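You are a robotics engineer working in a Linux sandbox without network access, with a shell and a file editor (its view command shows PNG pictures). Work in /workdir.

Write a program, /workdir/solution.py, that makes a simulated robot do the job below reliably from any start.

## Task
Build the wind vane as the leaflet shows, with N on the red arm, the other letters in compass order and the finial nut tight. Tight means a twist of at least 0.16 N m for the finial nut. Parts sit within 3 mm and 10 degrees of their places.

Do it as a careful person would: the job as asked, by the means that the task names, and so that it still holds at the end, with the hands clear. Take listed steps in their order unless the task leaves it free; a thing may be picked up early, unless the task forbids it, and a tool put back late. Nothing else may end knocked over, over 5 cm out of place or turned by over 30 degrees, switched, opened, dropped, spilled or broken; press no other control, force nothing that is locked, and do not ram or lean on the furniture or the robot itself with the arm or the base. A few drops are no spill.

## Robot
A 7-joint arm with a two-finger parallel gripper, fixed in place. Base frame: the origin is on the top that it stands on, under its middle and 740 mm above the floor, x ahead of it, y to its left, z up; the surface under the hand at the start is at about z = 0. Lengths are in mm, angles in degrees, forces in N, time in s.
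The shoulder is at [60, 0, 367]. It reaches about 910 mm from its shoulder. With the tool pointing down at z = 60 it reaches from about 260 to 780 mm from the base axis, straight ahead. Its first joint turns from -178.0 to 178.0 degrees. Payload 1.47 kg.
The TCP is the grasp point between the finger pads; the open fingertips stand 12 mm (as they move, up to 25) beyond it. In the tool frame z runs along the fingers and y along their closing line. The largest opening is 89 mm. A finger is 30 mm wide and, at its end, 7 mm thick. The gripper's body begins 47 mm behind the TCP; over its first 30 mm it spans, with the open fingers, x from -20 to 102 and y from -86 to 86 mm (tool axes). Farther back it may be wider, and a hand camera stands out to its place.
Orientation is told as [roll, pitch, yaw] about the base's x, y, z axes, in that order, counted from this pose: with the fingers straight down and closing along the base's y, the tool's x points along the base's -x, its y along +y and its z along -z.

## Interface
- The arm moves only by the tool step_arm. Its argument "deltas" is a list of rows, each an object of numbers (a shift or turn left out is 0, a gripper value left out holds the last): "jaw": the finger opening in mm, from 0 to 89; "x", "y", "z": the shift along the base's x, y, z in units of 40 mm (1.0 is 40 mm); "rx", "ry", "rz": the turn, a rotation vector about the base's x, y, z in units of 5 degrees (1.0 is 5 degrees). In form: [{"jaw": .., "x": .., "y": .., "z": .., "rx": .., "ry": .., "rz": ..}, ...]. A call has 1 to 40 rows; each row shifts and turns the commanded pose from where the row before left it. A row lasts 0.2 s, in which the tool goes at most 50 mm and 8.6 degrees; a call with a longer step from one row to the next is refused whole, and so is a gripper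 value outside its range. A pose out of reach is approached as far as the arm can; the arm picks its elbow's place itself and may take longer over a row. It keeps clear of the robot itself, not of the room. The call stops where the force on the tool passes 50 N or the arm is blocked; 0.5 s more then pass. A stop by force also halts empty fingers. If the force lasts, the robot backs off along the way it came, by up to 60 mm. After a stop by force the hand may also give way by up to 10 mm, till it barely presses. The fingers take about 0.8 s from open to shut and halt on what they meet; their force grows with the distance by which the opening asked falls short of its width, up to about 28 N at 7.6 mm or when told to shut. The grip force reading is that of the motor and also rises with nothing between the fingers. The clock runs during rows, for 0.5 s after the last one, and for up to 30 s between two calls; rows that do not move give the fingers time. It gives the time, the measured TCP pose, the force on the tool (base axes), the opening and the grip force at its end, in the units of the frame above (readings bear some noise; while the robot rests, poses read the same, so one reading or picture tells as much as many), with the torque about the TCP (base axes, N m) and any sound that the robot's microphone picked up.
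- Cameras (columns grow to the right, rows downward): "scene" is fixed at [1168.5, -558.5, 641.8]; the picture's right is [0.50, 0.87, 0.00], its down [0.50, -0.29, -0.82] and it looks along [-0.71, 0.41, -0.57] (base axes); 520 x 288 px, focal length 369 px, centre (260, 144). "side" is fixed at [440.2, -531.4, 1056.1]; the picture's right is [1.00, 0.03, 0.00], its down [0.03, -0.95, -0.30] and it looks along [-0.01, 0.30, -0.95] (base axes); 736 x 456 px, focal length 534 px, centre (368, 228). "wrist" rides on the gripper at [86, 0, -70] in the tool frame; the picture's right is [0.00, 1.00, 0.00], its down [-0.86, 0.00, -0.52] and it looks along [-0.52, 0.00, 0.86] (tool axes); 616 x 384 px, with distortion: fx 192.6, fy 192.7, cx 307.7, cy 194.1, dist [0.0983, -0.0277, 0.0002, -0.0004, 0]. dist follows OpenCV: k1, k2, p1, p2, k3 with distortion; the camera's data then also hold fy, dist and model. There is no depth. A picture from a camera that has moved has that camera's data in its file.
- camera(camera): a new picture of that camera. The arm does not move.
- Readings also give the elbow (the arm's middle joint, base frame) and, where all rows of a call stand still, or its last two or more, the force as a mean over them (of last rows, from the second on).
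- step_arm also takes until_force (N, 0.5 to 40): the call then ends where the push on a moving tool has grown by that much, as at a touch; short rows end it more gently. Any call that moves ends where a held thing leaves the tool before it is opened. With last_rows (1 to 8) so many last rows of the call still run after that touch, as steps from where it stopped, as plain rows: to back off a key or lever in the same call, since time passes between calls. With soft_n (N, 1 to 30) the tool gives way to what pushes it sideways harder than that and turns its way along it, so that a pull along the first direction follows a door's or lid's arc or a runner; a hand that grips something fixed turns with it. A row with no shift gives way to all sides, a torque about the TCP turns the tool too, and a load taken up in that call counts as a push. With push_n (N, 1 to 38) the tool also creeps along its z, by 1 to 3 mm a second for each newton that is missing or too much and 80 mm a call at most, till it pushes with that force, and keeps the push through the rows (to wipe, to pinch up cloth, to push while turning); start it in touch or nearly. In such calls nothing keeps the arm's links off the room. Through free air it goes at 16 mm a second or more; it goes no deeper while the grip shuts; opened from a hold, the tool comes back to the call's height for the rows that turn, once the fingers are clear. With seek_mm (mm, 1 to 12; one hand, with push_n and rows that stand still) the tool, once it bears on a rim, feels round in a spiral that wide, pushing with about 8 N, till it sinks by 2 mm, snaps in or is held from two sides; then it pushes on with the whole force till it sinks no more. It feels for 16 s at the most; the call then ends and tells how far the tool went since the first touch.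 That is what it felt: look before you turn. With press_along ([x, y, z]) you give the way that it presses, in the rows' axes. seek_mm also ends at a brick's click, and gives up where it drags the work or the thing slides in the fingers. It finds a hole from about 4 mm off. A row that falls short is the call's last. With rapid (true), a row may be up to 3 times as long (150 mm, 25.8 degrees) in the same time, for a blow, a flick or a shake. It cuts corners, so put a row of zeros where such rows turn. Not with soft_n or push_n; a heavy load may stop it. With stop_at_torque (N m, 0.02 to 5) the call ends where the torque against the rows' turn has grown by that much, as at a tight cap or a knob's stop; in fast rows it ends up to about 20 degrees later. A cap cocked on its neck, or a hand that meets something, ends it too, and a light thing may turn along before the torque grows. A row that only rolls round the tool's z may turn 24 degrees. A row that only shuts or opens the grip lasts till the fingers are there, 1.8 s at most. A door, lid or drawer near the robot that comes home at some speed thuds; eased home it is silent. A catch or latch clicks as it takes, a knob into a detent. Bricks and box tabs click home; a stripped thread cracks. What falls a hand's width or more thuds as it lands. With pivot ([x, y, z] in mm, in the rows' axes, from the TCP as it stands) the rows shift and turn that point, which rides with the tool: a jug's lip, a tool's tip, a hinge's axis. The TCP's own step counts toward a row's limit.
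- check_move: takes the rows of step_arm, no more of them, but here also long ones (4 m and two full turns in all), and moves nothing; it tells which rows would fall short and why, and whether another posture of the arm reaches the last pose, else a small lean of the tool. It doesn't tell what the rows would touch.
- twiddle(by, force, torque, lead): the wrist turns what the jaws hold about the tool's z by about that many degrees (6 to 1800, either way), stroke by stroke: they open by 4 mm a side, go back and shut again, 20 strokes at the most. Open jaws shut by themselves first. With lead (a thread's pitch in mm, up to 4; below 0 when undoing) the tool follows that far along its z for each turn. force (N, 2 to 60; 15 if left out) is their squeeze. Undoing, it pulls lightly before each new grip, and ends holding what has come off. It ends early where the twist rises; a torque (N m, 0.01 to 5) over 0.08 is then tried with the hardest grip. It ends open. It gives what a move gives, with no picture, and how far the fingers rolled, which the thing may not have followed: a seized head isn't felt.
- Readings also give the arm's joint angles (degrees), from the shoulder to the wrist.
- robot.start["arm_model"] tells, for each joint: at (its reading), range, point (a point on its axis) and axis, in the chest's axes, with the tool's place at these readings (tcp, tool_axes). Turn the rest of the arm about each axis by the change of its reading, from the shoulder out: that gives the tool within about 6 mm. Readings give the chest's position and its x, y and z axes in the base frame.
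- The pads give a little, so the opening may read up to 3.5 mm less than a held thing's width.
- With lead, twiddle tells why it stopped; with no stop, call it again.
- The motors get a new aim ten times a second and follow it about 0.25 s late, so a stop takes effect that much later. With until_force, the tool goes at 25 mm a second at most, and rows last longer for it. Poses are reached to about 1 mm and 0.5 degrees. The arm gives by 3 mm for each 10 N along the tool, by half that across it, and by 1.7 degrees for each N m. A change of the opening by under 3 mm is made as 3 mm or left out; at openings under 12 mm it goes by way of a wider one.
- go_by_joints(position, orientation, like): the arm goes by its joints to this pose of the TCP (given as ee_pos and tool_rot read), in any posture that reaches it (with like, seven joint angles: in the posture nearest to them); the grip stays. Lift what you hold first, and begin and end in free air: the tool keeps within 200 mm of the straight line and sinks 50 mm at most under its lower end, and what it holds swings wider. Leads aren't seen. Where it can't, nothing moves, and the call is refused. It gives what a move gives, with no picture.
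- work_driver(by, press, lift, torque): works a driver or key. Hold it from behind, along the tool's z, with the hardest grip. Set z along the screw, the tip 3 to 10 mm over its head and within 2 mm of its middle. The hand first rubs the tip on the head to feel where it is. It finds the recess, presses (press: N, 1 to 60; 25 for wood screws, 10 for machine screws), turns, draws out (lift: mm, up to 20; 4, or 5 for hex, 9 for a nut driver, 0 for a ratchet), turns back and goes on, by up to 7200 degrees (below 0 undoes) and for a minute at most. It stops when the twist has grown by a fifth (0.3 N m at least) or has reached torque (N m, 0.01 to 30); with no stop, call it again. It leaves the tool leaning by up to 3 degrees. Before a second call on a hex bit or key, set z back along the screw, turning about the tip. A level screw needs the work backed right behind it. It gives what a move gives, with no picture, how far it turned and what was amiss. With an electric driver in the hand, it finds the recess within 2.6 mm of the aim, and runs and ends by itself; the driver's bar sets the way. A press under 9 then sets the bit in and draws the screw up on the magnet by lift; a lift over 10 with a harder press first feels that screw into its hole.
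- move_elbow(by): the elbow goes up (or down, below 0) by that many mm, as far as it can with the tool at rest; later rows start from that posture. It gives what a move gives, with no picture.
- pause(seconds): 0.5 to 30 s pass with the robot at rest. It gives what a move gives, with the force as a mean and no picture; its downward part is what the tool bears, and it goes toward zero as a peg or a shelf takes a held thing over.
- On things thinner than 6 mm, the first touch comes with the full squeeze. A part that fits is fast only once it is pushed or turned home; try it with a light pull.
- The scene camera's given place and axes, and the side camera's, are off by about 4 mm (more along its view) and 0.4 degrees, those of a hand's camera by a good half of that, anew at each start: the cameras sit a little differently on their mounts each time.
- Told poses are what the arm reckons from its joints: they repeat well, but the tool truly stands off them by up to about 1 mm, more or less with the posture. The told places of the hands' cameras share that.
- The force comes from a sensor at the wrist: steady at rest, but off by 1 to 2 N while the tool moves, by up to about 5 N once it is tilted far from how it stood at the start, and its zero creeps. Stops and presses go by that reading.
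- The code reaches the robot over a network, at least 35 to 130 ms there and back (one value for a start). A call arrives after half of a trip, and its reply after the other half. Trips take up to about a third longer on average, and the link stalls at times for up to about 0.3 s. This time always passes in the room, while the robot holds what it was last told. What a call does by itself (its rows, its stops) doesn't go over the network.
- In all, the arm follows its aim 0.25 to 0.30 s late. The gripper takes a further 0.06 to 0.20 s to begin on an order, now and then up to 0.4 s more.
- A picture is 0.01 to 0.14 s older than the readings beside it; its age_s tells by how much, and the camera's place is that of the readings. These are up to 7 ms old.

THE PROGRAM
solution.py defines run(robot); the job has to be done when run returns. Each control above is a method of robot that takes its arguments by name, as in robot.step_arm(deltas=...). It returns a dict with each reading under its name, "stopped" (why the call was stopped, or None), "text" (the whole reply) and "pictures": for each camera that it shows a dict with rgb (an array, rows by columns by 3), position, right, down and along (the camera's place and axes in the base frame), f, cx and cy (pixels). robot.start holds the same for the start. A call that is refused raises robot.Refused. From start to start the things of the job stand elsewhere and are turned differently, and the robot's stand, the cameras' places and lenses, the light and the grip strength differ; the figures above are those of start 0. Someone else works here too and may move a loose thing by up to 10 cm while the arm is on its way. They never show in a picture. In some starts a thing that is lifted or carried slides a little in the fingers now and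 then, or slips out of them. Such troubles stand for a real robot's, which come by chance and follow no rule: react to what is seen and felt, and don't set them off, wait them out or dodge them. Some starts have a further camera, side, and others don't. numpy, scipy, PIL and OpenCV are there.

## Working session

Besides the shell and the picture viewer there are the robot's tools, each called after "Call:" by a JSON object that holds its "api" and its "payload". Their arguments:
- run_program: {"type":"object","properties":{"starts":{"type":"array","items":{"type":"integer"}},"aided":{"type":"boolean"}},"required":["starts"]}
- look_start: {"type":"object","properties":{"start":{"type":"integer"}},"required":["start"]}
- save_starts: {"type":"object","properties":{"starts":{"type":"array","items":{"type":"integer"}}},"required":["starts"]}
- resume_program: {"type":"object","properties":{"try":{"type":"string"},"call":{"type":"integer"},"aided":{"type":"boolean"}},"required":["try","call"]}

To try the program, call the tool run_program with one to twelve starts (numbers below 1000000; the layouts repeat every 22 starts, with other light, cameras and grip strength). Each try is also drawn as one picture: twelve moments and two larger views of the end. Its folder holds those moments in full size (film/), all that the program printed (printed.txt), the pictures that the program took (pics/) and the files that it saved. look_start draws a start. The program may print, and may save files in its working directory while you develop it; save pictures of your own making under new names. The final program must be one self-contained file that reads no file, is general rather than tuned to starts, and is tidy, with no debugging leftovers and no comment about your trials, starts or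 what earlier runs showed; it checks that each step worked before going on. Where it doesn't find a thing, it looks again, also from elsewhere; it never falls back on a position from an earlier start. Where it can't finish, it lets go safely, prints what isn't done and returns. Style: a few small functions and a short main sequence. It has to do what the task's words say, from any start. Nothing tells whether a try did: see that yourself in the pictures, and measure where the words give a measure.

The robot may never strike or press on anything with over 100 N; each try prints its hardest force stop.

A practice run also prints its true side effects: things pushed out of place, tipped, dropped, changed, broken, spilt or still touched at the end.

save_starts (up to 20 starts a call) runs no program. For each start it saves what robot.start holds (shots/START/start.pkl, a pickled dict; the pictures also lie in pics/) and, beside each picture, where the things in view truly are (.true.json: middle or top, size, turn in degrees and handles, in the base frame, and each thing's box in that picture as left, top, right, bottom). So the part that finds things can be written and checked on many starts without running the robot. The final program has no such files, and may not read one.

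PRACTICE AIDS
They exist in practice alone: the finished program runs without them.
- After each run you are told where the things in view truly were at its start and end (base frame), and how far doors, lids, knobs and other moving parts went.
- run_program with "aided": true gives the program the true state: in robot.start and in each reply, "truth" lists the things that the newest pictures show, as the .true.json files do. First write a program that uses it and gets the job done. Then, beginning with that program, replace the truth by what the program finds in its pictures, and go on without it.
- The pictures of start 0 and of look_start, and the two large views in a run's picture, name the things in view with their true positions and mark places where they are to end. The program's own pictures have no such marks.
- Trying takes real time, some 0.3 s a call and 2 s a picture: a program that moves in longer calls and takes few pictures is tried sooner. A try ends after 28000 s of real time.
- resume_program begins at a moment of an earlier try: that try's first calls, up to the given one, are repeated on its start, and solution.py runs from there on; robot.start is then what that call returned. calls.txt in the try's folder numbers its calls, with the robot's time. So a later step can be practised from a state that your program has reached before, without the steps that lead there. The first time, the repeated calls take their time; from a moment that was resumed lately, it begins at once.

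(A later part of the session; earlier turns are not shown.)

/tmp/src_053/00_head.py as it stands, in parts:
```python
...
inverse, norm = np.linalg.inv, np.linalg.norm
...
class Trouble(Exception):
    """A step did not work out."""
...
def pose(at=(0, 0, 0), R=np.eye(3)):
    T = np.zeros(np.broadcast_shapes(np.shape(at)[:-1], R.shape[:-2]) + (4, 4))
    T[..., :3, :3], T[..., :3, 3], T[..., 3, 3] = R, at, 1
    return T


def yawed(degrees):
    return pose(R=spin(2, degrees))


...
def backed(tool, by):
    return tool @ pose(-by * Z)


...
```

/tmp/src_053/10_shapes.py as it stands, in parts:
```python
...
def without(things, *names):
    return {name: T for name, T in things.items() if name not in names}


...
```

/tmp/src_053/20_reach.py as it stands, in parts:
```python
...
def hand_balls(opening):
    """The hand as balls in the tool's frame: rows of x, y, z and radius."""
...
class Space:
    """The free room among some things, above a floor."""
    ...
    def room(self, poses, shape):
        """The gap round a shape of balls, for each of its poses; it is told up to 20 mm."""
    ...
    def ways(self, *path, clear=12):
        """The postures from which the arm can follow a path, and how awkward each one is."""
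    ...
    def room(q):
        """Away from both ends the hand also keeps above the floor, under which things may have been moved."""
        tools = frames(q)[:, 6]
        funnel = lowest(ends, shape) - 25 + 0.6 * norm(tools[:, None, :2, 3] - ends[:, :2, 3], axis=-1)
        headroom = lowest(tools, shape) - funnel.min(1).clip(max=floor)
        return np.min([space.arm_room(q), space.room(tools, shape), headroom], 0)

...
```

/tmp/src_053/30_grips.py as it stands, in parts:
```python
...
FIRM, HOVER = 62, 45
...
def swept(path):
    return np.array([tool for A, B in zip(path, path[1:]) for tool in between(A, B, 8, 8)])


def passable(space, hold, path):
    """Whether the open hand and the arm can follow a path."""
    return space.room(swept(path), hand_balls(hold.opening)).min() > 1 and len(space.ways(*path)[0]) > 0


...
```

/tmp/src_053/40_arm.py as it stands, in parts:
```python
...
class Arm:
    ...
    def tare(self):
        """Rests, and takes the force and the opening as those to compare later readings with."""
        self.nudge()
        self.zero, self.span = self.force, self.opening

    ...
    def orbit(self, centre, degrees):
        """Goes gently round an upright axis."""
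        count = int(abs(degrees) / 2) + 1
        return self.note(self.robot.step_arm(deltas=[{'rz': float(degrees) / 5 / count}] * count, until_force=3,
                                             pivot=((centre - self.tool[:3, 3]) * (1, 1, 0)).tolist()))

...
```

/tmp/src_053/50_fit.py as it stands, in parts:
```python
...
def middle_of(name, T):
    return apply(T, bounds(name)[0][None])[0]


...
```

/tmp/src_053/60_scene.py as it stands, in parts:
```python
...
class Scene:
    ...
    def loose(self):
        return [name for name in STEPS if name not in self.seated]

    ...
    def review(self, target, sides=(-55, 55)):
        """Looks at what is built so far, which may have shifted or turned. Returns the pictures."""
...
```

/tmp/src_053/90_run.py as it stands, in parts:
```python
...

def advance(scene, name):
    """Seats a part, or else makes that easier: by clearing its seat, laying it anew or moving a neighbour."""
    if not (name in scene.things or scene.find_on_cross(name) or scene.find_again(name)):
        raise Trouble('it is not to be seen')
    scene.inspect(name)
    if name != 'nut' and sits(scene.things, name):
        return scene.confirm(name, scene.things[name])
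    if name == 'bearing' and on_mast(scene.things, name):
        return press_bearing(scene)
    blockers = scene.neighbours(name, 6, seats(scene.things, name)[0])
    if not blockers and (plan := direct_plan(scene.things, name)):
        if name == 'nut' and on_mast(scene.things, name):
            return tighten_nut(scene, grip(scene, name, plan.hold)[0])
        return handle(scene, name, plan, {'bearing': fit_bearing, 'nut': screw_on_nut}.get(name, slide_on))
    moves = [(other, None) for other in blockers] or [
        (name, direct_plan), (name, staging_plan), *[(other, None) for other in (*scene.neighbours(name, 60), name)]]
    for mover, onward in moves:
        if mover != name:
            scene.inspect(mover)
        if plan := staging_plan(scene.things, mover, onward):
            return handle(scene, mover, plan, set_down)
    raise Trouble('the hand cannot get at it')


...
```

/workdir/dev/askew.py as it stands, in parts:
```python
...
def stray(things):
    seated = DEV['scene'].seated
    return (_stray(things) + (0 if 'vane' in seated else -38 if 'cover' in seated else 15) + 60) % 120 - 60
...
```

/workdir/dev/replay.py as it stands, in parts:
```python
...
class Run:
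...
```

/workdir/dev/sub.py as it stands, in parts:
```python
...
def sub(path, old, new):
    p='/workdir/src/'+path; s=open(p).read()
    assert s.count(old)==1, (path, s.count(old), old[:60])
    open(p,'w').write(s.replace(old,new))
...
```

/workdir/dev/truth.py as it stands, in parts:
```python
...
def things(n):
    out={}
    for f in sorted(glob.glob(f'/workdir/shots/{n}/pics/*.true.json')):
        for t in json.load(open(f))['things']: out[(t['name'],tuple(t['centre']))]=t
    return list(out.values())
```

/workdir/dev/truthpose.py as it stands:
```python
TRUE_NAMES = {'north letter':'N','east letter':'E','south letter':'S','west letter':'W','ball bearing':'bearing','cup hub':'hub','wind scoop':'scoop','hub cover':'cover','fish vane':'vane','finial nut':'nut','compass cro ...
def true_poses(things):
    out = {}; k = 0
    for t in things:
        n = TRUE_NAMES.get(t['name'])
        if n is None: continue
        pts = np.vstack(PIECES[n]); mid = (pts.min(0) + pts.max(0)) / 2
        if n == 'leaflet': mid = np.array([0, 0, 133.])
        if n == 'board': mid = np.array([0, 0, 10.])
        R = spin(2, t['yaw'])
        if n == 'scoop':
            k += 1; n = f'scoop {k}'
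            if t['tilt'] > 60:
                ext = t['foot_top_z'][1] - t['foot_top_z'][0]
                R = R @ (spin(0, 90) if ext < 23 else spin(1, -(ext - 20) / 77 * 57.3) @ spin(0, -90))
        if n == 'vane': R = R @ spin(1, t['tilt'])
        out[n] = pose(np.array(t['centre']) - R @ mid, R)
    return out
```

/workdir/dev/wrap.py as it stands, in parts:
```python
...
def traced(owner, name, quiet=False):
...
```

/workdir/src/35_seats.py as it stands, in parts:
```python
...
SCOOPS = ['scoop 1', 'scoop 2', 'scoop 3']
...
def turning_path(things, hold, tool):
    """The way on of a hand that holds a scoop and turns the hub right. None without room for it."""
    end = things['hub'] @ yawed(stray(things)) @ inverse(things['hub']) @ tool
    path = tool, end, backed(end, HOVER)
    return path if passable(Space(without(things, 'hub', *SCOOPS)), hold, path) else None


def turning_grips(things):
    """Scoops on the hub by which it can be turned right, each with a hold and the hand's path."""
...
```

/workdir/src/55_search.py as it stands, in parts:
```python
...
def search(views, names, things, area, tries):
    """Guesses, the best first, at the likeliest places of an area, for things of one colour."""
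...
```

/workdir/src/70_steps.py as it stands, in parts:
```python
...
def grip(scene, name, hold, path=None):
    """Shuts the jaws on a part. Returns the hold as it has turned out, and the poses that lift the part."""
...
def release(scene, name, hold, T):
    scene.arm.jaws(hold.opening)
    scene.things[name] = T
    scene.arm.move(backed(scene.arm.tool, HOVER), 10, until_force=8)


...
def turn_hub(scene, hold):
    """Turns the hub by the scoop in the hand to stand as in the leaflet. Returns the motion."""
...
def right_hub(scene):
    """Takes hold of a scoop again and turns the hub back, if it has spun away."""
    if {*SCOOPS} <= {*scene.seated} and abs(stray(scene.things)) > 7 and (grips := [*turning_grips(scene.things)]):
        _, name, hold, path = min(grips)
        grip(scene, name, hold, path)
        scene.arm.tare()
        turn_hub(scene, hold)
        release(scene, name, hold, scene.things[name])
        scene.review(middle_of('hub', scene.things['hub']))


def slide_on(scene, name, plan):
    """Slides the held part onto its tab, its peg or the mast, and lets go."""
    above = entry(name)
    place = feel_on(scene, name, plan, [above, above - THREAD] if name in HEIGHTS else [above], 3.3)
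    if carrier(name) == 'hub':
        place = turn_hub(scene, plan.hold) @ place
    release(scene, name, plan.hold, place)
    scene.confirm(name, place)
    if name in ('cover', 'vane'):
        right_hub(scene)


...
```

```bash
cd /workdir; ls runs/053_start211 | head; head -5 runs/053_start211/calls.txt | cut -c1-200; for s in 200 201 202 203 204 205 206 207 208 209 210 211; do echo "== $s"; grep -n "pivot" runs/053_start$s/calls.txt | cut -c1-260; done; grep -n "def passable" -A22 src/*.py; grep -n "def ways" -B2 -A40 src/20_reach.py
```

```text
calls.txt
film
film.png
pics
printed.txt
solution.py
1 1.2 s step_arm
2 3.0 s step_arm
3 5.5 s go_by_joints
4 7.7 s go_by_joints
5 7.8 s camera
== 200
== 201
== 202
== 203
== 204
== 205
== 206
== 207
== 208
== 209
== 210
== 211
src/30_grips.py:98:def passable(space, hold, path):
src/30_grips.py-99-    """Whether the open hand and the arm can follow a path."""
src/30_grips.py-100-    return space.room(swept(path), hand_balls(hold.opening)).min() > 1 and len(space.ways(*path)[0]) > 0
src/30_grips.py-101-
src/30_grips.py-102-
src/30_grips.py-103-def on_top(name, T):
src/30_grips.py-104-    """A part's pose for planning: raised where it seems to reach into the bench."""
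src/30_grips.py-105-    return shifted(T, max(-0.6 - apply(T, surface(name))[:, 2].min(), 0) * Z)
src/30_grips.py-106-
src/30_grips.py-107-
src/30_grips.py-108-def pick_path(space, name, hold, lying):
src/30_grips.py-109-    """The way to a hold and on with the part: straight up, or else out from under something. None without one."""
src/30_grips.py-110-    tool, load = lying @ hold.aim, load_balls(name, inverse(hold.aim))
src/30_grips.py-111-    lifted, eased = shifted(tool, 14 * Z), shifted(tool, 3 * Z)
src/30_grips.py-112-    lifts = [(lifted, shifted(tool, HOVER * Z)), (lifted, backed(lifted, HOVER)), (eased, backed(eased, HOVER))]
src/30_grips.py-113-    lifts += [(eased, shifted(eased, aside), shifted(tool, aside + HOVER * Z))
src/30_grips.py-114-              for aside in spin(2, range(0, 360, 45)) @ (60 * X)]
src/30_grips.py-115-    lifts.sort(key=lambda lift: max(-0.5 - space.room(swept(lift), load).min(), 0))
src/30_grips.py-116-    paths = [(backed(tool, HOVER), tool, *lift) for lift in lifts[:3]]
src/30_grips.py-117-    return next((path for path in paths if passable(space, hold, path)), None)
src/30_grips.py-118-
src/30_grips.py-119-
src/30_grips.py-120-def place_path(tool, drop):
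147-                       *[self.room(F[..., i, :, :], shape) for i, shape in LINKS.items()]], 0)
148-
149:    def ways(self, *path, clear=12):
150-        """The postures from which the arm can follow a path, and how awkward each one is."""
151-        first = q = postures(path[0])
152-        ease = slack(q)
153-        for A, B in zip(path, path[1:] + path[-1:]):
154-            for goal in between(A, B, 30, 10) if len(q) else ():
155-                q = track(q, goal)
156-                ease = np.where(gap(frames(q)[:, 6], goal)[0] < 0.5, np.minimum(ease, play(q)), 0)
157-            good = (ease > 0) & (self.arm_room(q) > clear)
158-            first, q, ease = first[good], q[good], ease[good]
159-        good = self.arm_room(first) > clear
160-        first, ease = first[good], ease[good]
161-        return first, 6 * np.maximum(20 - ease, 0) + np.maximum(abs(first[:, 1:3]) - (70, 40), 0) @ (1.5, 2)
162-
163-
164-def joint_steps(a, b, degrees):
165-    """Evenly spaced postures from a (left out) to b."""
166-    count = int((abs(b - a) * (1, 1, 1, 1, 0.7, 0.7, 0.5)).max() / degrees) + 1
167-    return np.linspace(a, b, count + 1)[1:]
168-
169-
170-def no_peril(q):
171-    return np.zeros(len(q))
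172-
173-
174-def peril_of_fall(cross, q):
175-    """How badly a held part would fare if it fell in the postures q: from high up, far out or near the bench's edge."""
176-    at = (frames(q)[:, 6] @ pose(20 * Z))[:, :3, 3]
177-    beyond = np.maximum(norm(at[:, :2], axis=1) - 720, 0) + np.maximum(-100 - apply(inverse(cross), at)[:, 1], 0)
178-    return np.maximum(at[:, 2] - 120, 0) / 100 + beyond / 50
179-
180-
181-def effort(a, b):
182-    return norm((a - b) * (1.2, 1.5, 1, 1, 0.7, 0.7, 0.4), axis=-1)
183-
184-
185-def waypoints(ends):
186-    """Postures that a route may lead through, from the first end to any other: above them, behind them, at random."""
187-    layers = [ends]
188-    for _ in range(5):
189-        layers.append(track(layers[-1], shifted(frames(layers[-1])[:, 6], 45 * Z)))
```

```bash
cd /workdir; python - <<'E'
import re,glob
n=0;stop=0;skip=0
for f in sorted(glob.glob('runs/0[45]*/log.txt')):
    if '054_' in f: continue
    L=open(f).read().split('\n')
    out=[]
    for i,l in enumerate(L):
        if 'turn_hub' in l and '->' not in l:
            t0=int(l.split()[0]); st=''
            for m in L[i+1:i+4]:
                if 'STOP' in m: st=re.search(r'row \d+',m).group(0) if 'row' in m else 'stop'
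                if 'release' in m: t1=int(m.split()[0]); break
            y=None
            for m in L[i+1:i+14]:
                k=re.search(r'spin hub.*yaw on cross (-?\d+)',m)
                if k: y=(int(k.group(1))+60)%120-60; break
            out.append('%s%s:%s'%('T' if t1>t0 else '-', '('+st+')' if st else '', y))
    ys=[(int(k)+60)%120-60 for k in re.findall(r'spin hub.*yaw on cross (-?\d+)','\n'.join(L))]
    vs=[int(k) for k in re.findall(r'spin vane.*yaw on cross (-?\d+)','\n'.join(L))]
    print(f[5:-8], ' '.join(out), '| last', ys[-4:], 'vane', vs[-2:])
E
```

```text
040_start104 -:-1 T:-3 -:-4 | last [-4, -3, -2, -3] vane [0, 0]
040_start105 -:-3 -:-3 -:-2 | last [-2, -2, -2, -3] vane [0, -1]
040_start106 -:0 -:-2 -:-7 | last [-7, -7, -7, -7] vane [0, 0]
040_start107 -:-1 -:3 -:2 | last [2, 2, 1, 2] vane [0, 0]
040_start108 -:-1 -:-1 T:-3 | last [-3, -3, -3, -4] vane [0, 0]
040_start109 T:-3 -:-4 T:-1 | last [-1, -1, -1, -1] vane [0, 0]
040_start110 T(row 3):-6 -:-9 T:-1 -:1 | last [2, 0, 2, 2] vane [0, 0]
040_start111 -:0 -:-1 -:-2 | last [-2, -2, -3, -3] vane [0, 0]
040_start112 -:0 -:-2 T:-2 | last [-2, -2, -1, -2] vane [0, 0]
040_start113 -:-1 -:-3 T:0 | last [0, 0, 0, -1] vane [0, 0]
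040_start114 -:0 -:0 -:0 | last [0, 0, 0, 0] vane [0, 0]
040_start121 -:-1 -:-4 T:4 | last [4, 2, 3, 3] vane [0, 0]
041_start115 -:-2 -:-3 T:-4 | last [-4, -4, -4, -3] vane [0, 0]
041_start116 -:-2 -:-5 T:-2 | last [-2, -2, -1, -2] vane [0, 0]
041_start117 -:1 -:-1 -:-1 | last [-1, -1, -1, -1] vane [0, 0]
041_start118 -:-2 -:-5 T:-5 | last [-5, -5, -4, -5] vane [0, 0]
041_start119  | last [] vane []
041_start120 -:-1 -:-2 -:-5 | last [-5, -6, -5, -4] vane [0, 0]
041_start122 -:0 -:-2 T:-2 | last [-2, -2, -1, -2] vane [0, 0]
041_start123 -:2 -:2 -:-6 | last [-6, -6, -6, -6] vane [0, 0]
041_start124 -:0 -:-2 T:-6 | last [-6, -6, -5, -4] vane [-1, 0]
041_start125 -:1 -:1 -:-2 | last [-2, -6, -4, -5] vane [0, 0]
041_start126 -:-2 -:-2 -:2 | last [0, 1, 1, 1] vane [0, 0]
041_start127 -:-1 -:-2 -:-4 | last [-4, -4, -4, -5] vane [0, 0]
042_start128 -:-3 -:-4 -:-4 T:-2 | last [-2, -2, -2, -1] vane [0, 0]
042_start129 -:-1 -:1 -:-3 | last [-3, -3, -4, -4] vane [0, 0]
042_start130 T:-1 -:-3 T:-1 | last [-1, 0, 0, 0] vane [0, 0]
042_start131 -:1 -:49 -:49 -:48 | last [48, 47, 45, 47] vane [0, 0]
042_start132 -:-3 -:-3 T:-1 | last [-1, -1, -1, -1] vane [0, 0]
042_start133 -:-2 -:-3 T:-4 | last [-4, -3, -4, -3] vane [0, 0]
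042_start134 -:-2 -:-3 -:-1 T:0 | last [0, -2, -2, -2] vane [0, 0]
042_start135 -:-4 T:-2 T:-3 | last [-3, -3, -2, -3] vane [0, 0]
042_start136 -:-1 -:-1 T:-1 | last [-1, 0, -1, -3] vane [0, -1]
042_start141 -:-2 -:-2 T:-2 | last [-2, -1, -3, -2] vane [0, 0]
042_start143 -:-3 -:-3 -:1 | last [1, 1, 1, 1] vane [0, 0]
042_start146 T:0 -:-4 T:-2 | last [-2, -3, -3, -3] vane [0, 0]
043_start150 -:0 T:-5 T:-2 | last [-2, -4, -3, -3] vane [0, 0]
043_start151 -:2 -:5 T:1 | last [1, 2, 1, 0] vane [-2, -2]
043_start152 -:0 -:-1 T:-2 | last [-2, -1, -1, -1] vane [0, 0]
043_start153 -:-3 T:-2 T:-4 | last [-4, -5, -4, -5] vane [0, 0]
043_start154 -:-1 -:10 T:0 T:-3 | last [-3, -2, -5, -4] vane [0, 0]
043_start155 -:-1 -:-1 -:-3 | last [-3, -3, -2, -3] vane [0, 0]
043_start156 -:1 -:-3 T:1 | last [1, 0, 2, 0] vane [-1, -2]
043_start157 -:-3 T:-1 T:2 | last [2, 2, 1, 1] vane [0, 0]
043_start158 -:-4 T:-1 -:-1 | last [-1, -1, -2, -2] vane [0, 0]
043_start159  | last [] vane []
043_start160 -:-2 -:-5 T(row 2):-10 | last [-10, -10, -9, -9] vane [0, 0]
043_start161 -:-1 -:-4 T:-2 | last [-2, -3, -3, -3] vane [-1, -1]
044_start159 -:-2 -:-4 T:-1 | last [-1, -2, -2, -2] vane [0, 0]
044_start162 -:-2 -:2 -:-2 | last [-2, -2, -1, -1] vane [0, 0]
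044_start163 -:0 -:-1 T:0 | last [0, 0, 0, 1] vane [0, 0]
044_start164 -:3 T:-2 -:-3 | last [-3, -4, -4, -4] vane [0, 0]
044_start165  | last [] vane []
044_start166 -:-1 -:-5 T:-4 T:1 | last [1, 0, -2, -2] vane [0, 0]
044_start167 T:0 -:-3 T:-2 | last [-2, -3, -3, -3] vane [0, 0]
044_start168 T(row 3):-4 T:-6 T(row 5):-2 | last [-2, -2, -1, -3] vane [0, 0]
044_start169 -:-2 -:-3 T:-2 | last [-2, 0, -3, -3] vane [0, 0]
044_start170 -:-1 -:-4 -:-6 | last [-6, -6, -6, -7] vane [0, 0]
044_start171  | last [] vane []
044_start172 -:-1 -:-2 -:-3 | last [-3, -3, -3, -3] vane [0, 0]
050_start1038 -:-5 T:-4 T:1 | last [1, -1, -1, -2] vane [0, 0]
050_start1041 -:-3 T:0 T:-6 | last [-6, -4, -4, -3] vane [0, 1]
050_start1042 -:-2 -:-3 T:-9 | last [-9, -8, -8, -10] vane [0, 0]
050_start1045 -:-1 -:-3 -:-2 | last [-2, -2, -2, -1] vane [0, 0]
050_start1054 -:-1 -:-2 T:-3 | last [-3, -3, -2, -3] vane [0, 0]
050_start1065 -:0 -:-2 T:-6 | last [-5, -5, -4, -4] vane [0, 0]
050_start1074 -:-2 -:-2 -:-6 | last [-6, -6, -6, -4] vane [0, 0]
050_start1090 -:-1 -:-2 T:0 | last [1, 1, 1, 0] vane [0, 0]
050_start1095 -:3 -:1 -:0 | last [-1, -1, 0, -1] vane [0, 0]
050_start1096 -:4 T:-1 -:-5 | last [-5, -3, -4, -4] vane [0, 0]
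050_start165 T(row 3):14 T:-3 -:0 | last [-1, 0, -1, 0] vane [0, 0]
050_start171 -:1 -:4 T:2 | last [2, 2, 0, 2] vane [0, 0]
051_start173 -:0 -:0 -:1 | last [1, 0, 0, -1] vane [0, 0]
051_start174 -:2 -:-1 -:-3 | last [-3, -4, -5, -4] vane [0, 0]
051_start175 -:-2 -:-6 T(row 5):-9 | last [-9, -8, -8, -8] vane [0, 0]
051_start176 -:8 T:-2 T:-1 | last [-1, -2, -1, -2] vane [0, -1]
051_start177 -:1 T:-4 T:0 | last [0, 0, 0, 0] vane [0, 0]
051_start178 T:-3 T:-4 T(row 4):-5 | last [-5, -6, -6, -7] vane [0, 0]
051_start179 -:-1 -:-3 T:1 | last [1, 0, 0, 1] vane [0, 0]
051_start180 -:-1 -:1 -:0 | last [0, -1, -1, 0] vane [0, 0]
051_start181 -:-2 T:-3 -:-4 | last [-4, -4, -5, -4] vane [0, 1]
051_start182 -:-3 T:-2 T:5 T:3 | last [2, 2, 2, 2] vane [0, 0]
051_start183 -:-2 -:-5 T:-1 | last [-1, -2, -1, -1] vane [0, 0]
051_start187 -:-2 -:-5 T:1 | last [-1, -1, -2, -1] vane [0, 0]
052_start176  | last [] vane []
052_start178  | last [] vane []
052_start183  | last [] vane []
```

```bash
cd /workdir; cat dev/build.sh; cat dev/replay.py | head -50; cat dev/smoke.py | head -80; sed -n 60,150p src/30_grips.py; sed -n 100,148p src/20_reach.py
```

```text
#!/bin/bash
# usage: build.sh [extra files appended]
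cd /workdir; cat src/*.py "$@" > solution.py; python -m py_compile solution.py; rm -rf __pycache__; wc -l solution.py
exec(open('/workdir/dev/data.py').read())
import os
class Run:
    def __init__(s,name):
        s.dir=f'/workdir/runs/{name}'; s.states=pickle.load(open(s.dir+'/states.pkl','rb'))
        for x in s.states:
            if 'leaflet' in x['things']: x['things']['easel']=x['things'].pop('leaflet')
        s.by={x['n']:x for x in s.states if x['n']}
        s.files=sorted(glob.glob(s.dir+'/pics/*_wrist.json'),key=lambda f:int(os.path.basename(f).split('_')[0]))[1:]
        s.cal=Calibration(*s.states[-1]['cal']) if 'cal' in s.states[-1] else Calibration(error=s.states[-1]['error'])
    def view(s,n):
        st=s.by[n]; f=s.files[n-1]; p=json.load(open(f))
        assert norm(np.subtract(p['position'],st['position']))<.2,(p['position'],st['position'])
        p['rgb']=np.ascontiguousarray(cv2.imread(f[:-4]+'png')[:,:,::-1])
        rd=st.get('readings') or {'ee_pos':st['tool'][:3,3],'tool_rot':Rotation.from_matrix(st['tool'][:3,:3]@DOWN).as_euler('xyz',degrees=True),'joint angles':st['joints'],'gripper_width':st['opening']}
        v=View(p,rd,s.cal); v.n=n; return v
    def recal(s):
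        first=[x for x in s.states if not x['n']][0]; N=max(x['n'] for x in s.states if x['n'] and x['clock']<=first['clock'])
        s.cal=Calibration()
        T,s.cal=calibrate([s.view(n) for n in range(1,N+1)],'cross',s.by[N]['things']['cross'],s.by[N]['things']); return N,T
    def truth(s,n): return true_poses(s.by[n]['truth'] or [])
    def full(s,n,names=None,scale=.7):
        v=s.view(n); im=np.uint8(255*(v.rgb/255)**.75); th=s.by[n]['things']
        for k,T in th.items():
            if names and k in names:
                for p in v.project(apply(T,v.outline(k,T,th)[:,0])): cv2.circle(im,tuple((p*16).astype(int).tolist()),10,(255,0,255),-1,cv2.LINE_AA,4)
        return cv2.resize(im,None,fx=scale,fy=scale,interpolation=cv2.INTER_AREA)
    def at(s,clock): return [x for x in s.states if not x['n'] and x['clock']<=clock+1][-1]
# runs the start of solution.py against a kinematic stand-in that replays pictures; only catches plain errors
import pickle,sys,os; os.chdir('/tmp')
exec(open('/workdir/solution.py').read())
class Bot:
    class Refused(Exception): pass
    def __init__(s): s.start=pickle.load(open('/workdir/shots/0/start.pkl','rb')); s.r=dict(s.start,stopped=None); s.n=0; s.start['stopped']=None
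    def step_arm(s,**k): return s.r
    def go_by_joints(s,position,orientation,like):
        s.n+=1
        if s.n>40: raise SystemExit('smoke ok')
        s.r=dict(s.r,ee_pos=position,tool_rot=orientation,**{'joint angles':like}); return s.r
    def camera(s,camera): return s.start
run(Bot())
    options = [holds(part)]
    thin = some(options[0], options[0].width < 10)
    pinch = (thin.tool @ pose(18 * Z))[:, :3, 3]
    for turn in (-36, -18, 18, 36):
        aims = pose(pinch, turn_matrix(turn * lying[2, :3])) @ shifted(thin.tool, -pinch)
        skewed = thin._replace(aim=aims, opening=thin.opening + 24, cost=thin.cost + 40 + abs(turn))
        options.append(some(skewed, Space({part: pose()}, -np.inf).room(aims, hand_balls(40)) > 2))
    return Hold(*map(np.concatenate, zip(*options)))


def lean(tools):
    return np.degrees(np.arccos(np.clip(-tools[..., 2, 2], -1, 1)))


def pose_cost(tools, width):
    """Low for a steep tool with level pads and its camera above; endless out of reach or in the bench."""
    x, y, z, height = np.moveaxis(tools[..., 2, :], -1, 0)
    tips = height + (tip(width) - 3.5) * z - 12.5 * abs(x) - (width / 2 + 3.5) * abs(y) - 3.5
    cost = lean(tools) ** 2 / 120 + 25 * abs(y) + 30 * np.maximum(-x, 0)
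    return np.where(in_reach(tools) & (lean(tools) < 72) & (tips > 1) & (lowest(tools, CAMERA) > 5), cost, np.inf)


def squeeze_cost(space, tools, options):
    """Low for holds with room for the hand, both open and shut; endless for those without."""
    cost = np.full(len(tools), np.inf)
    for width, opening in set(zip(options.width, options.opening)):
        rows = np.flatnonzero((options.width == width) & (options.opening == opening))
        for shape, least in ((BODY, 5), (hand_balls(width), 1), (hand_balls(opening), 1)):
            room = space.room(tools[rows], shape)
            rows, room = rows[room > least], room[room > least]
        cost[rows] = 5 * np.maximum(5 - room, 0)
    return cost


def swept(path):
    return np.array([tool for A, B in zip(path, path[1:]) for tool in between(A, B, 8, 8)])


def passable(space, hold, path):
    """Whether the open hand and the arm can follow a path."""
    return space.room(swept(path), hand_balls(hold.opening)).min() > 1 and len(space.ways(*path)[0]) > 0


def on_top(name, T):
    """A part's pose for planning: raised where it seems to reach into the bench."""
    return shifted(T, max(-0.6 - apply(T, surface(name))[:, 2].min(), 0) * Z)


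def pick_path(space, name, hold, lying):
    """The way to a hold and on with the part: straight up, or else out from under something. None without one."""
    tool, load = lying @ hold.aim, load_balls(name, inverse(hold.aim))
    lifted, eased = shifted(tool, 14 * Z), shifted(tool, 3 * Z)
    lifts = [(lifted, shifted(tool, HOVER * Z)), (lifted, backed(lifted, HOVER)), (eased, backed(eased, HOVER))]
    lifts += [(eased, shifted(eased, aside), shifted(tool, aside + HOVER * Z))
              for aside in spin(2, range(0, 360, 45)) @ (60 * X)]
    lifts.sort(key=lambda lift: max(-0.5 - space.room(swept(lift), load).min(), 0))
    paths = [(backed(tool, HOVER), tool, *lift) for lift in lifts[:3]]
    return next((path for path in paths if passable(space, hold, path)), None)


def place_path(tool, drop):
    return shifted(tool, drop * Z), tool, backed(tool, HOVER)


def usable(space, options, lying):
    """The holds that the hand has room for where the part lies."""
    options = some(options, np.isfinite(pose_cost(lying @ options.aim, options.width)))
    tools = lying @ options.aim
    cost = options.cost + pose_cost(tools, options.width) + squeeze_cost(space, tools, options)
    for failed in FAILED_GRIPS if len(tools) else ():
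        cost += 60 * alike(failed, tools, 10, 15)
    return some(options._replace(cost=cost), np.isfinite(cost))


def plans(things, name, options, drop, places, ends, extra=0):
    """Plans that the arm can manage, one for each end and the best first. A part not among the things is in hand."""
    space, lying = Space(without(things, name)), on_top(name, things[name]) if name in things else None
    options = options if lying is None else usable(space, options, lying)
    pickable = cache(lambda row: lying is None or pick_path(space, name, some(options, row), lying))
    cost = np.array([options.cost + pose_cost(place @ options.tool, options.width) for place in places]).T + extra
    for _ in range(8):
        rows, spots = np.nonzero(np.isfinite(cost))
        cheapest = np.argsort(cost[rows, spots])[:1500]
        rows, spots = rows[cheapest], spots[cheapest]
        tools = places[spots] @ options.tool[rows]
        total, cost[rows, spots] = cost[rows, spots] + squeeze_cost(space, tools, some(options, rows)), np.inf
        while np.isfinite(total).any():
            i = total.argmin()
            hold, spot = some(options, rows[i]), spots[i]
            kin = alike(hold.aim, options.aim, 7, 5)
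            if not pickable(rows[i]):
    balls([-44], [0], (-100, -115), 22), CAMERA, balls([60], [0], [-108], 22)])
LINKS = {2: np.vstack([balls([0], [0], [190], 68), balls([52], (-35, 35), [293], 70)]),
         3: np.vstack([balls([-77], [0], (40, 90, 140), 58), balls([-30], [-65], (0, 40, 80), 58)]),
         4: np.vstack([balls([0], [0], (-165, -125, -40, 0), 54), balls([0], [-55], (-110, -70, -30, 5), 52)]),
         6: balls([0], [0], (-215, -250, -280), 52)}


@cache
def hand_balls(opening):
    """The hand as balls in the tool's frame: rows of x, y, z and radius."""
    side, end, both = opening / 2, tip(opening), np.array([-1, 1])
    return np.vstack([
        BODY, balls(np.linspace(-12.5, 12.5, 6), both * (side + 3.5), end - 3.5 - 5 * np.arange(8), 3.5),
        balls((-3, 3), both * (side + 6.5), end - 17.5 - 7 * np.arange(5), 6.5),
        balls([0], both * (side + 20), [end - 56], 15), balls([0], both * (0.7 * side + 41), (end - 68, end - 85), 15)])


def load_balls(name, held):
    points = thinned(apply(held, surface(name)), 7)
    return np.column_stack([points, np.full(len(points), 2)])


def lowest(poses, shape):
    return (poses[..., 2, :3] @ shape[:, :3].T - shape[:, 3]).min(-1) + poses[..., 2, 3]


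class Space:
    """The free room among some things, above a floor."""

    def __init__(self, things, floor=0):
        self.tree = cKDTree(np.vstack([apply(T, surface(name)) for name, T in things.items()]))
        self.floor = floor

    def room(self, poses, shape):
        """The gap round a shape of balls, for each of its poses; it is told up to 20 mm."""
        gaps = np.full(poses.shape[:-2], 20.)
        for group in filter(len, (shape[shape[:, 3] < 10], shape[shape[:, 3] >= 10])):
            centres = apply(poses, group[:, :3])
            near = self.tree.query(centres, distance_upper_bound=group[:, 3].max() + 20)[0]
            gaps = np.minimum(gaps, (np.minimum(near, centres[..., 2] - self.floor) - group[:, 3]).min(-1))
        return gaps

    def arm_room(self, q):
        F = frames(q)
        upper_arm = apply(F[..., 2, :, :], LINKS[2][:, :3])[..., None, :]
        body = apply(F[..., 6, :, :], BODY[::3, :3])[..., None, :, :]
        return np.min([norm(upper_arm - body, axis=-1).min((-1, -2)) - 140,
                       *[self.room(F[..., i, :, :], shape) for i, shape in LINKS.items()]], 0)
```

```bash
cd /workdir; cat dev/data.py | head -20; cat > dev/hubturn.py <<'E'
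exec(open('/workdir/dev/replay.py').read())
for name,n,sc,add in (('054_start185',94,'scoop 2',-38),('054_start186',110,'scoop 3',-38),('054_start188',107,'scoop 2',-38),('054_start190',103,'scoop 1',0)):
    r=Run(name); st=r.by[n]; th=dict(st['things']); st2=r.by[n+1]
    ang=(stray(th)+add+60)%120-60
    th[sc]=st2['things'][sc]
    tool=st['tool']@pose(HOVER*Z)
    end=th['hub']@yawed(ang)@inverse(th['hub'])@tool
    path=tool,end,backed(end,HOVER)
    sp=Space(without(th,'hub',*SCOOPS))
    print(name,round(ang),[np.round(sp.room(swept(path),hand_balls(o)),1) for o in (36,50,56)], len(sp.ways(*path)[0]), len(sp.ways(*path,clear=5)[0]))
E
OMP_NUM_THREADS=1 python dev/hubturn.py; grep -n "HOVER =\|HOVER,.*=" src/*.py; sed -n 1,58p src/30_grips.py
```

```text
exec(open('/workdir/dev/lib.py').read())
def load(run,tags=None):
    D=pickle.load(open(f'/workdir/runs/{run}/pics.pkl','rb'))
    D['pics']=[p for p in D['pics'] if tags is None or p['tag'].split()[0] in (*tags,'cross','survey','low')]
    for p in D['pics']: p['view']=View(p['pic'],p['tool'],p['opening'])
    return D
def draw(view,items,things={},size=(300,300),focus=None,gamma=.7,pad=1.15,dots=True):
    name,T=focus or items[0]
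    uv=view.project(apply(T,np.vstack(PIECES[kind(name)]))); lo,hi=uv.min(0),uv.max(0)
    z=min(np.array(size)/((hi-lo)*pad+6)); o=(lo+hi)/2-np.array(size)/2/z
    im=cv2.warpAffine(np.uint8(255*(view.rgb.clip(0,255)/255)**gamma),np.array([[z,0,-o[0]*z],[0,z,-o[1]*z]]),size,flags=cv2.INTER_CUBIC)
    for name,T in items if dots else []:
        for p in (view.project(apply(T,view.outline(name,T,things)[:,0]))-o)*z:
            cv2.circle(im,tuple((p*16).astype(int).tolist()),14,(255,0,255),-1,cv2.LINE_AA,4)
    return im
def sheet(ims,n,path='/tmp/a.png'):
    ims=list(ims)
    while len(ims)%n: ims.append(0*ims[0])
    save(path,np.vstack([np.hstack(ims[i:i+n]) for i in range(0,len(ims),n)]))
RUNS=['023_start%d'%n for n in (22,24,33,38,39,41,32)]
054_start185 -48 [array([ 6.8,  4.8,  3.7,  3.5,  4.1,  5.2,  6.8,  8.8, 12.1, 16.9, 20. , 20. , 20. , 20. ]), array([ 3.8,  2.1,  1.4,  1.4,  2. ,  3.1,  4.4,  6.1, 10.3, 15.7, 20. , 20. , 20. , 20. ]), array([ 3. ,  1.5,  0.9,  1.1,  1.6,  2.7,  3.9,  5.4, 10. , 15.2, 19.1, 20. , 20. , 20. ])] 40 40
054_start186 -49 [array([ 6. ,  4.2,  3.2,  3.2,  3.8,  4.9,  6.4,  8.3, 11.6, 16.3, 20. , 20. , 20. , 20. ]), array([ 3.2,  1.7,  1.1,  1.3,  2. ,  3. ,  4.3,  5.8,  9.9, 15.3, 20. , 20. , 20. , 20. ]), array([ 2.5,  1.2,  0.8,  1.1,  1.8,  2.7,  3.8,  5.1,  9.6, 14.6, 18.5, 20. , 20. , 20. ])] 30 32
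054_start188 -53 [array([ 7.1,  4.8,  3.5,  3.1,  3.4,  4.3,  5.7,  7.5,  9.6, 12.6, 17. , 20. , 20. , 20. , 20. ]), array([ 3.9,  2. ,  1. ,  0.8,  1.3,  2.2,  3.4,  4.9,  6.7, 10.5, 15.7, 20. , 20. , 20. , 20. ]), array([ 3. ,  1.2,  0.4,  0.4,  0.6,  1.4,  2.9,  4.3,  5.8, 10.1, 15.4, 19.5, 20. , 20. , 20. ])] 34 34
054_start190 35 [array([ 7.1,  6.2,  5.8,  6.1,  7.2,  9.1, 12.1, 16.7, 18.5, 18.8, 19.9, 20. ]), array([ 4.4,  3.5,  3.1,  3.3,  4.1,  5.8,  9.8, 15.1, 15.6, 15.5, 16.6, 18.7]), array([ 3.7,  2.9,  2.5,  2.5,  3.3,  4.8,  9.2, 14. , 14.1, 14. , 15.5, 18. ])] 51 51
src/30_grips.py:36:FIRM, HOVER = 62, 45


# ---------------------------------------------------------------- ways to hold and to move a part

# tool: its pose in the frame of the held part; aim: the same before the jaws have squared the part up.
Hold = namedtuple('Hold', 'tool aim width opening cost')
# place: where the part is let go; end: the pose that it then settles into.
Plan = namedtuple('Plan', 'hold place end')


def round_sites(height, width, depths, cost=0, step=15):
    return [(height * Z, spin(2, a) @ Y, width, depths, cost) for a in np.arange(0, 180, step)]


def letter_sites(width):
    return [(34 * Z, Y, 5, (14, 9, 4), 0), (10 * Z, Y, 18, (6, 4), 10), (10 * Z, X, 30, (6, 4), 15),
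            *[((0, y, 14), X, 30, (3, 1.5), 35) for y in (-5.3, 5.3)],
            *[(46 * Z, X, width, (8,), 40)] * (width > 0)]


# Where a part can be pinched: middle, closing line, width, how deep the pads go (best first), cost.
SITES = {
    'N': letter_sites(28), 'E': letter_sites(25), 'W': letter_sites(0), 'S': letter_sites(25),
    'bearing': round_sites(5.2, 26, (3.5,), step=7.5),
    'hub': [*round_sites(5.2, 54, (3.5,)),
            *[(R @ (PEG_RADIUS, 0, 14), R @ Y, 6, (4, 2.5), 70) for R in spin(2, PEG_ANGLES)]],
    'scoop': [(7 * Z, Y, 15, (5, 3.5), 0), (7 * Z, Z, 14, (5, 3.5), 0), ((21, 0, 9), Z, 7.6, (4,), 20),
              *[((51.7, y, 18.9), spin(1, a) @ X, 35.6, depths, cost + abs(a)) for a in (-60, -30, 0, 12, 24, 60, 90)
                for y, depths, cost in ((-5.5, (7, 5.5, 4), 5), (-2.5, (3,), 65))]],
    'cover': round_sites(19, 19, (8, 5)) + round_sites(2, 54, (7, 3.5), 30),
    'vane': [(12 * Z, Y, 20, (8, 4), 0), (17.5 * Z, Y, 20, (4,), 25), (11 * Z, Z, 22, (6, 4), 20),
             (20 * Z, X, 20, (3.5,), 50), ((-64, 0, 21.2), Z, 39.6, (6, 4), 180),
             *[((x, 0, 11.8), way, width, (6, 4), 150) for x in (-28, 35) for way, width in ((Y, 3.8), (Z, 5))]],
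    'nut': round_sites(9, 28, (6, 4)) + round_sites(11, 28, (3,), 30),
}
FIRM, HOVER = 62, 45
FAILED_GRIPS = []


@cache
def holds(part):
    """All holds of a kind of part in which only the pads touch it, as arrays."""
    own, found = Space({part: pose()}, -np.inf), []
    for middle, across, width, depths, cost in SITES[part]:
        ahead = unit(np.cross(across, np.cross(across, Z + 1e-6 * X)))
        for sign, side, depth in product((1, -1), (0, -6, 6, -10, 10, -12.5, 12.5), depths):
            axes = np.column_stack([np.cross(sign * across, ahead), sign * across, ahead])
            tools = pose(middle, axes @ spin(1, np.arange(0, 360, 10))) @ pose((side, 0, depth - tip(width)))
            tools = tools[own.room(tools, hand_balls(width + 3)) > 1]
            found += [(T, T, width, width + 12, cost + abs(side) + 2 * (depths[0] - depth)) for T in tools]
    return Hold(*map(np.array, zip(*found)))


def some(options, rows):
    return Hold(*[column[rows] for column in options])


def with_skewed(part, lying):
```

```bash
cd /workdir; cat dev/sub.py; python - <<'E'
exec(open('/workdir/dev/sub.py').read())
import re
def rep(f,a,b):
    s=open(f).read(); assert s.count(a)==1,(f,a,s.count(a)); open(f,'w').write(s.replace(a,b))
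rep('src/35_seats.py','''    end = things['hub'] @ yawed(stray(things)) @ inverse(things['hub']) @ tool
    path = tool, end, backed(end, HOVER)
    return path if passable(Space(without(things, 'hub', *SCOOPS)), hold, path) else None
''','''    space = Space(without(things, 'hub', *SCOOPS))
    *arc, end = things['hub'] @ yawed(np.linspace(0, stray(things), 5)) @ inverse(things['hub']) @ tool
    away = end, backed(end, HOVER)
    if passable(space, hold._replace(opening=hold.width), (*arc, end)) and passable(space, hold, away):
        return *arc, *away
''')
rep('src/40_arm.py',"* count, until_force=3,","* count, until_force=5,")
rep('src/70_steps.py','''    """Takes hold of a scoop again and turns the hub back, if it has spun away."""
    if {*SCOOPS} <= {*scene.seated} and abs(stray(scene.things)) > 7 and (grips := [*turning_grips(scene.things)]):
        _, name, hold, path = min(grips)
        grip(scene, name, hold, path)
        scene.arm.tare()
        turn_hub(scene, hold)
        release(scene, name, hold, scene.things[name])
        scene.review(middle_of('hub', scene.things['hub']))
''','''    """Takes hold of a scoop again and turns back the hub, which has spun away."""
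    if not (grips := [*turning_grips(scene.things)]):
        raise Trouble('no room to turn the hub back')
    _, name, hold, path = min(grips)
    try:
        grip(scene, name, hold, path)
        scene.arm.tare()
        turn_hub(scene, hold)
        release(scene, name, hold, scene.things[name])
    finally:
        scene.review(middle_of('hub', scene.things['hub']))
''')
rep('src/70_steps.py','''    if name in ('cover', 'vane'):
        right_hub(scene)
''','')
rep('src/90_run.py','''            advance(scene, name)
            if not scene.loose():
''','''            # Once the vane is on, it would turn along with the hub.
            if name in ('cover', 'vane') and abs(stray(scene.things)) > 7 and tries['turns'] < 4:
                tries['turns'] += 1
                right_hub(scene)
            else:
                advance(scene, name)
            if not scene.loose():
''')
E
cat > dev/askew.py <<'E'


# ======================== dev: leave the hub askew until the cover is on ========================
_stray = stray
def stray(things):
    seated = DEV['scene'].seated
    return (_stray(things) + (0 if 'cover' in seated else -38 if {*SCOOPS} <= {*seated} else 20) + 60) % 120 - 60
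traced(globals(), 'right_hub')
E
cat dev/lib.py | head; cat > dev/hubturn.py <<'E'
exec(open('/workdir/dev/replay.py').read())
import time
for name in sys.argv[1:]:
    r=Run(name); out=[]
    for step in ('cover','vane'):
        st=[x for x in r.states if not x['n'] and x['name']==step][0]
        for ang in (-55,-40,-25,-10,10,25,40,55):
            th=dict(st['things']); M=th['hub']@yawed(stray(th)+ang)@inverse(th['hub'])
            for k in ('hub',*SCOOPS): th[k]=M@th[k]
            t=time.time(); g=list(turning_grips(th)); out.append('%d'%len(g))
    print(name,' '.join(out),'%.1fs'%(time.time()-t),flush=True)
E
sed -i '1a import sys' dev/hubturn.py
OMP_NUM_THREADS=1 timeout 500 python dev/hubturn.py 051_start173 051_start174 051_start175 051_start176 051_start177 051_start178 051_start179 051_start180 051_start181 051_start182 051_start183 051_start187
```

```text
import re
def sub(path, old, new):
    p='/workdir/src/'+path; s=open(p).read()
    assert s.count(old)==1, (path, s.count(old), old[:60])
    open(p,'w').write(s.replace(old,new))
def redef(path, name, new):
    """replace a whole top-level function or method"""
    p='/workdir/src/'+path; s=open(p).read()
    m=re.search(r'^( *)def '+name+r'\(.*?\n(?=\n*(?:\Z|(?!\1 )(?!\n)))', s, re.S|re.M)
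    assert m, name
    open(p,'w').write(s[:m.start()]+new.strip('\n')+'\n'+s[m.end():])
import sys,glob,pickle,time,json
sys.path.insert(0,'/workdir/dev')
for _f in sorted(glob.glob('/workdir/src/*.py')): exec(compile(open(_f).read(),_f,'exec'))
exec(compile(open('/workdir/dev/truthpose.py').read(),'truthpose','exec'))
from truth import things as saved_things
np.set_printoptions(precision=2,suppress=True,linewidth=200)
def save(p,im): cv2.imwrite(p,np.ascontiguousarray(im[:,:,::-1]))
051_start173 3 3 3 3 3 3 3 3 3 3 3 3 3 3 3 3 6.6s
051_start174 3 3 3 3 3 3 3 3 3 3 3 3 3 3 3 3 9.6s
051_start175 3 3 3 3 3 3 3 3 3 3 3 3 3 3 3 3 5.8s
051_start176 3 3 3 3 3 3 3 3 3 3 3 3 3 3 3 3 7.3s
```

```bash
cd /workdir; dev/build.sh dev/truthpose.py dev/wrap.py dev/askew.py
```

```text
2102 solution.py
```

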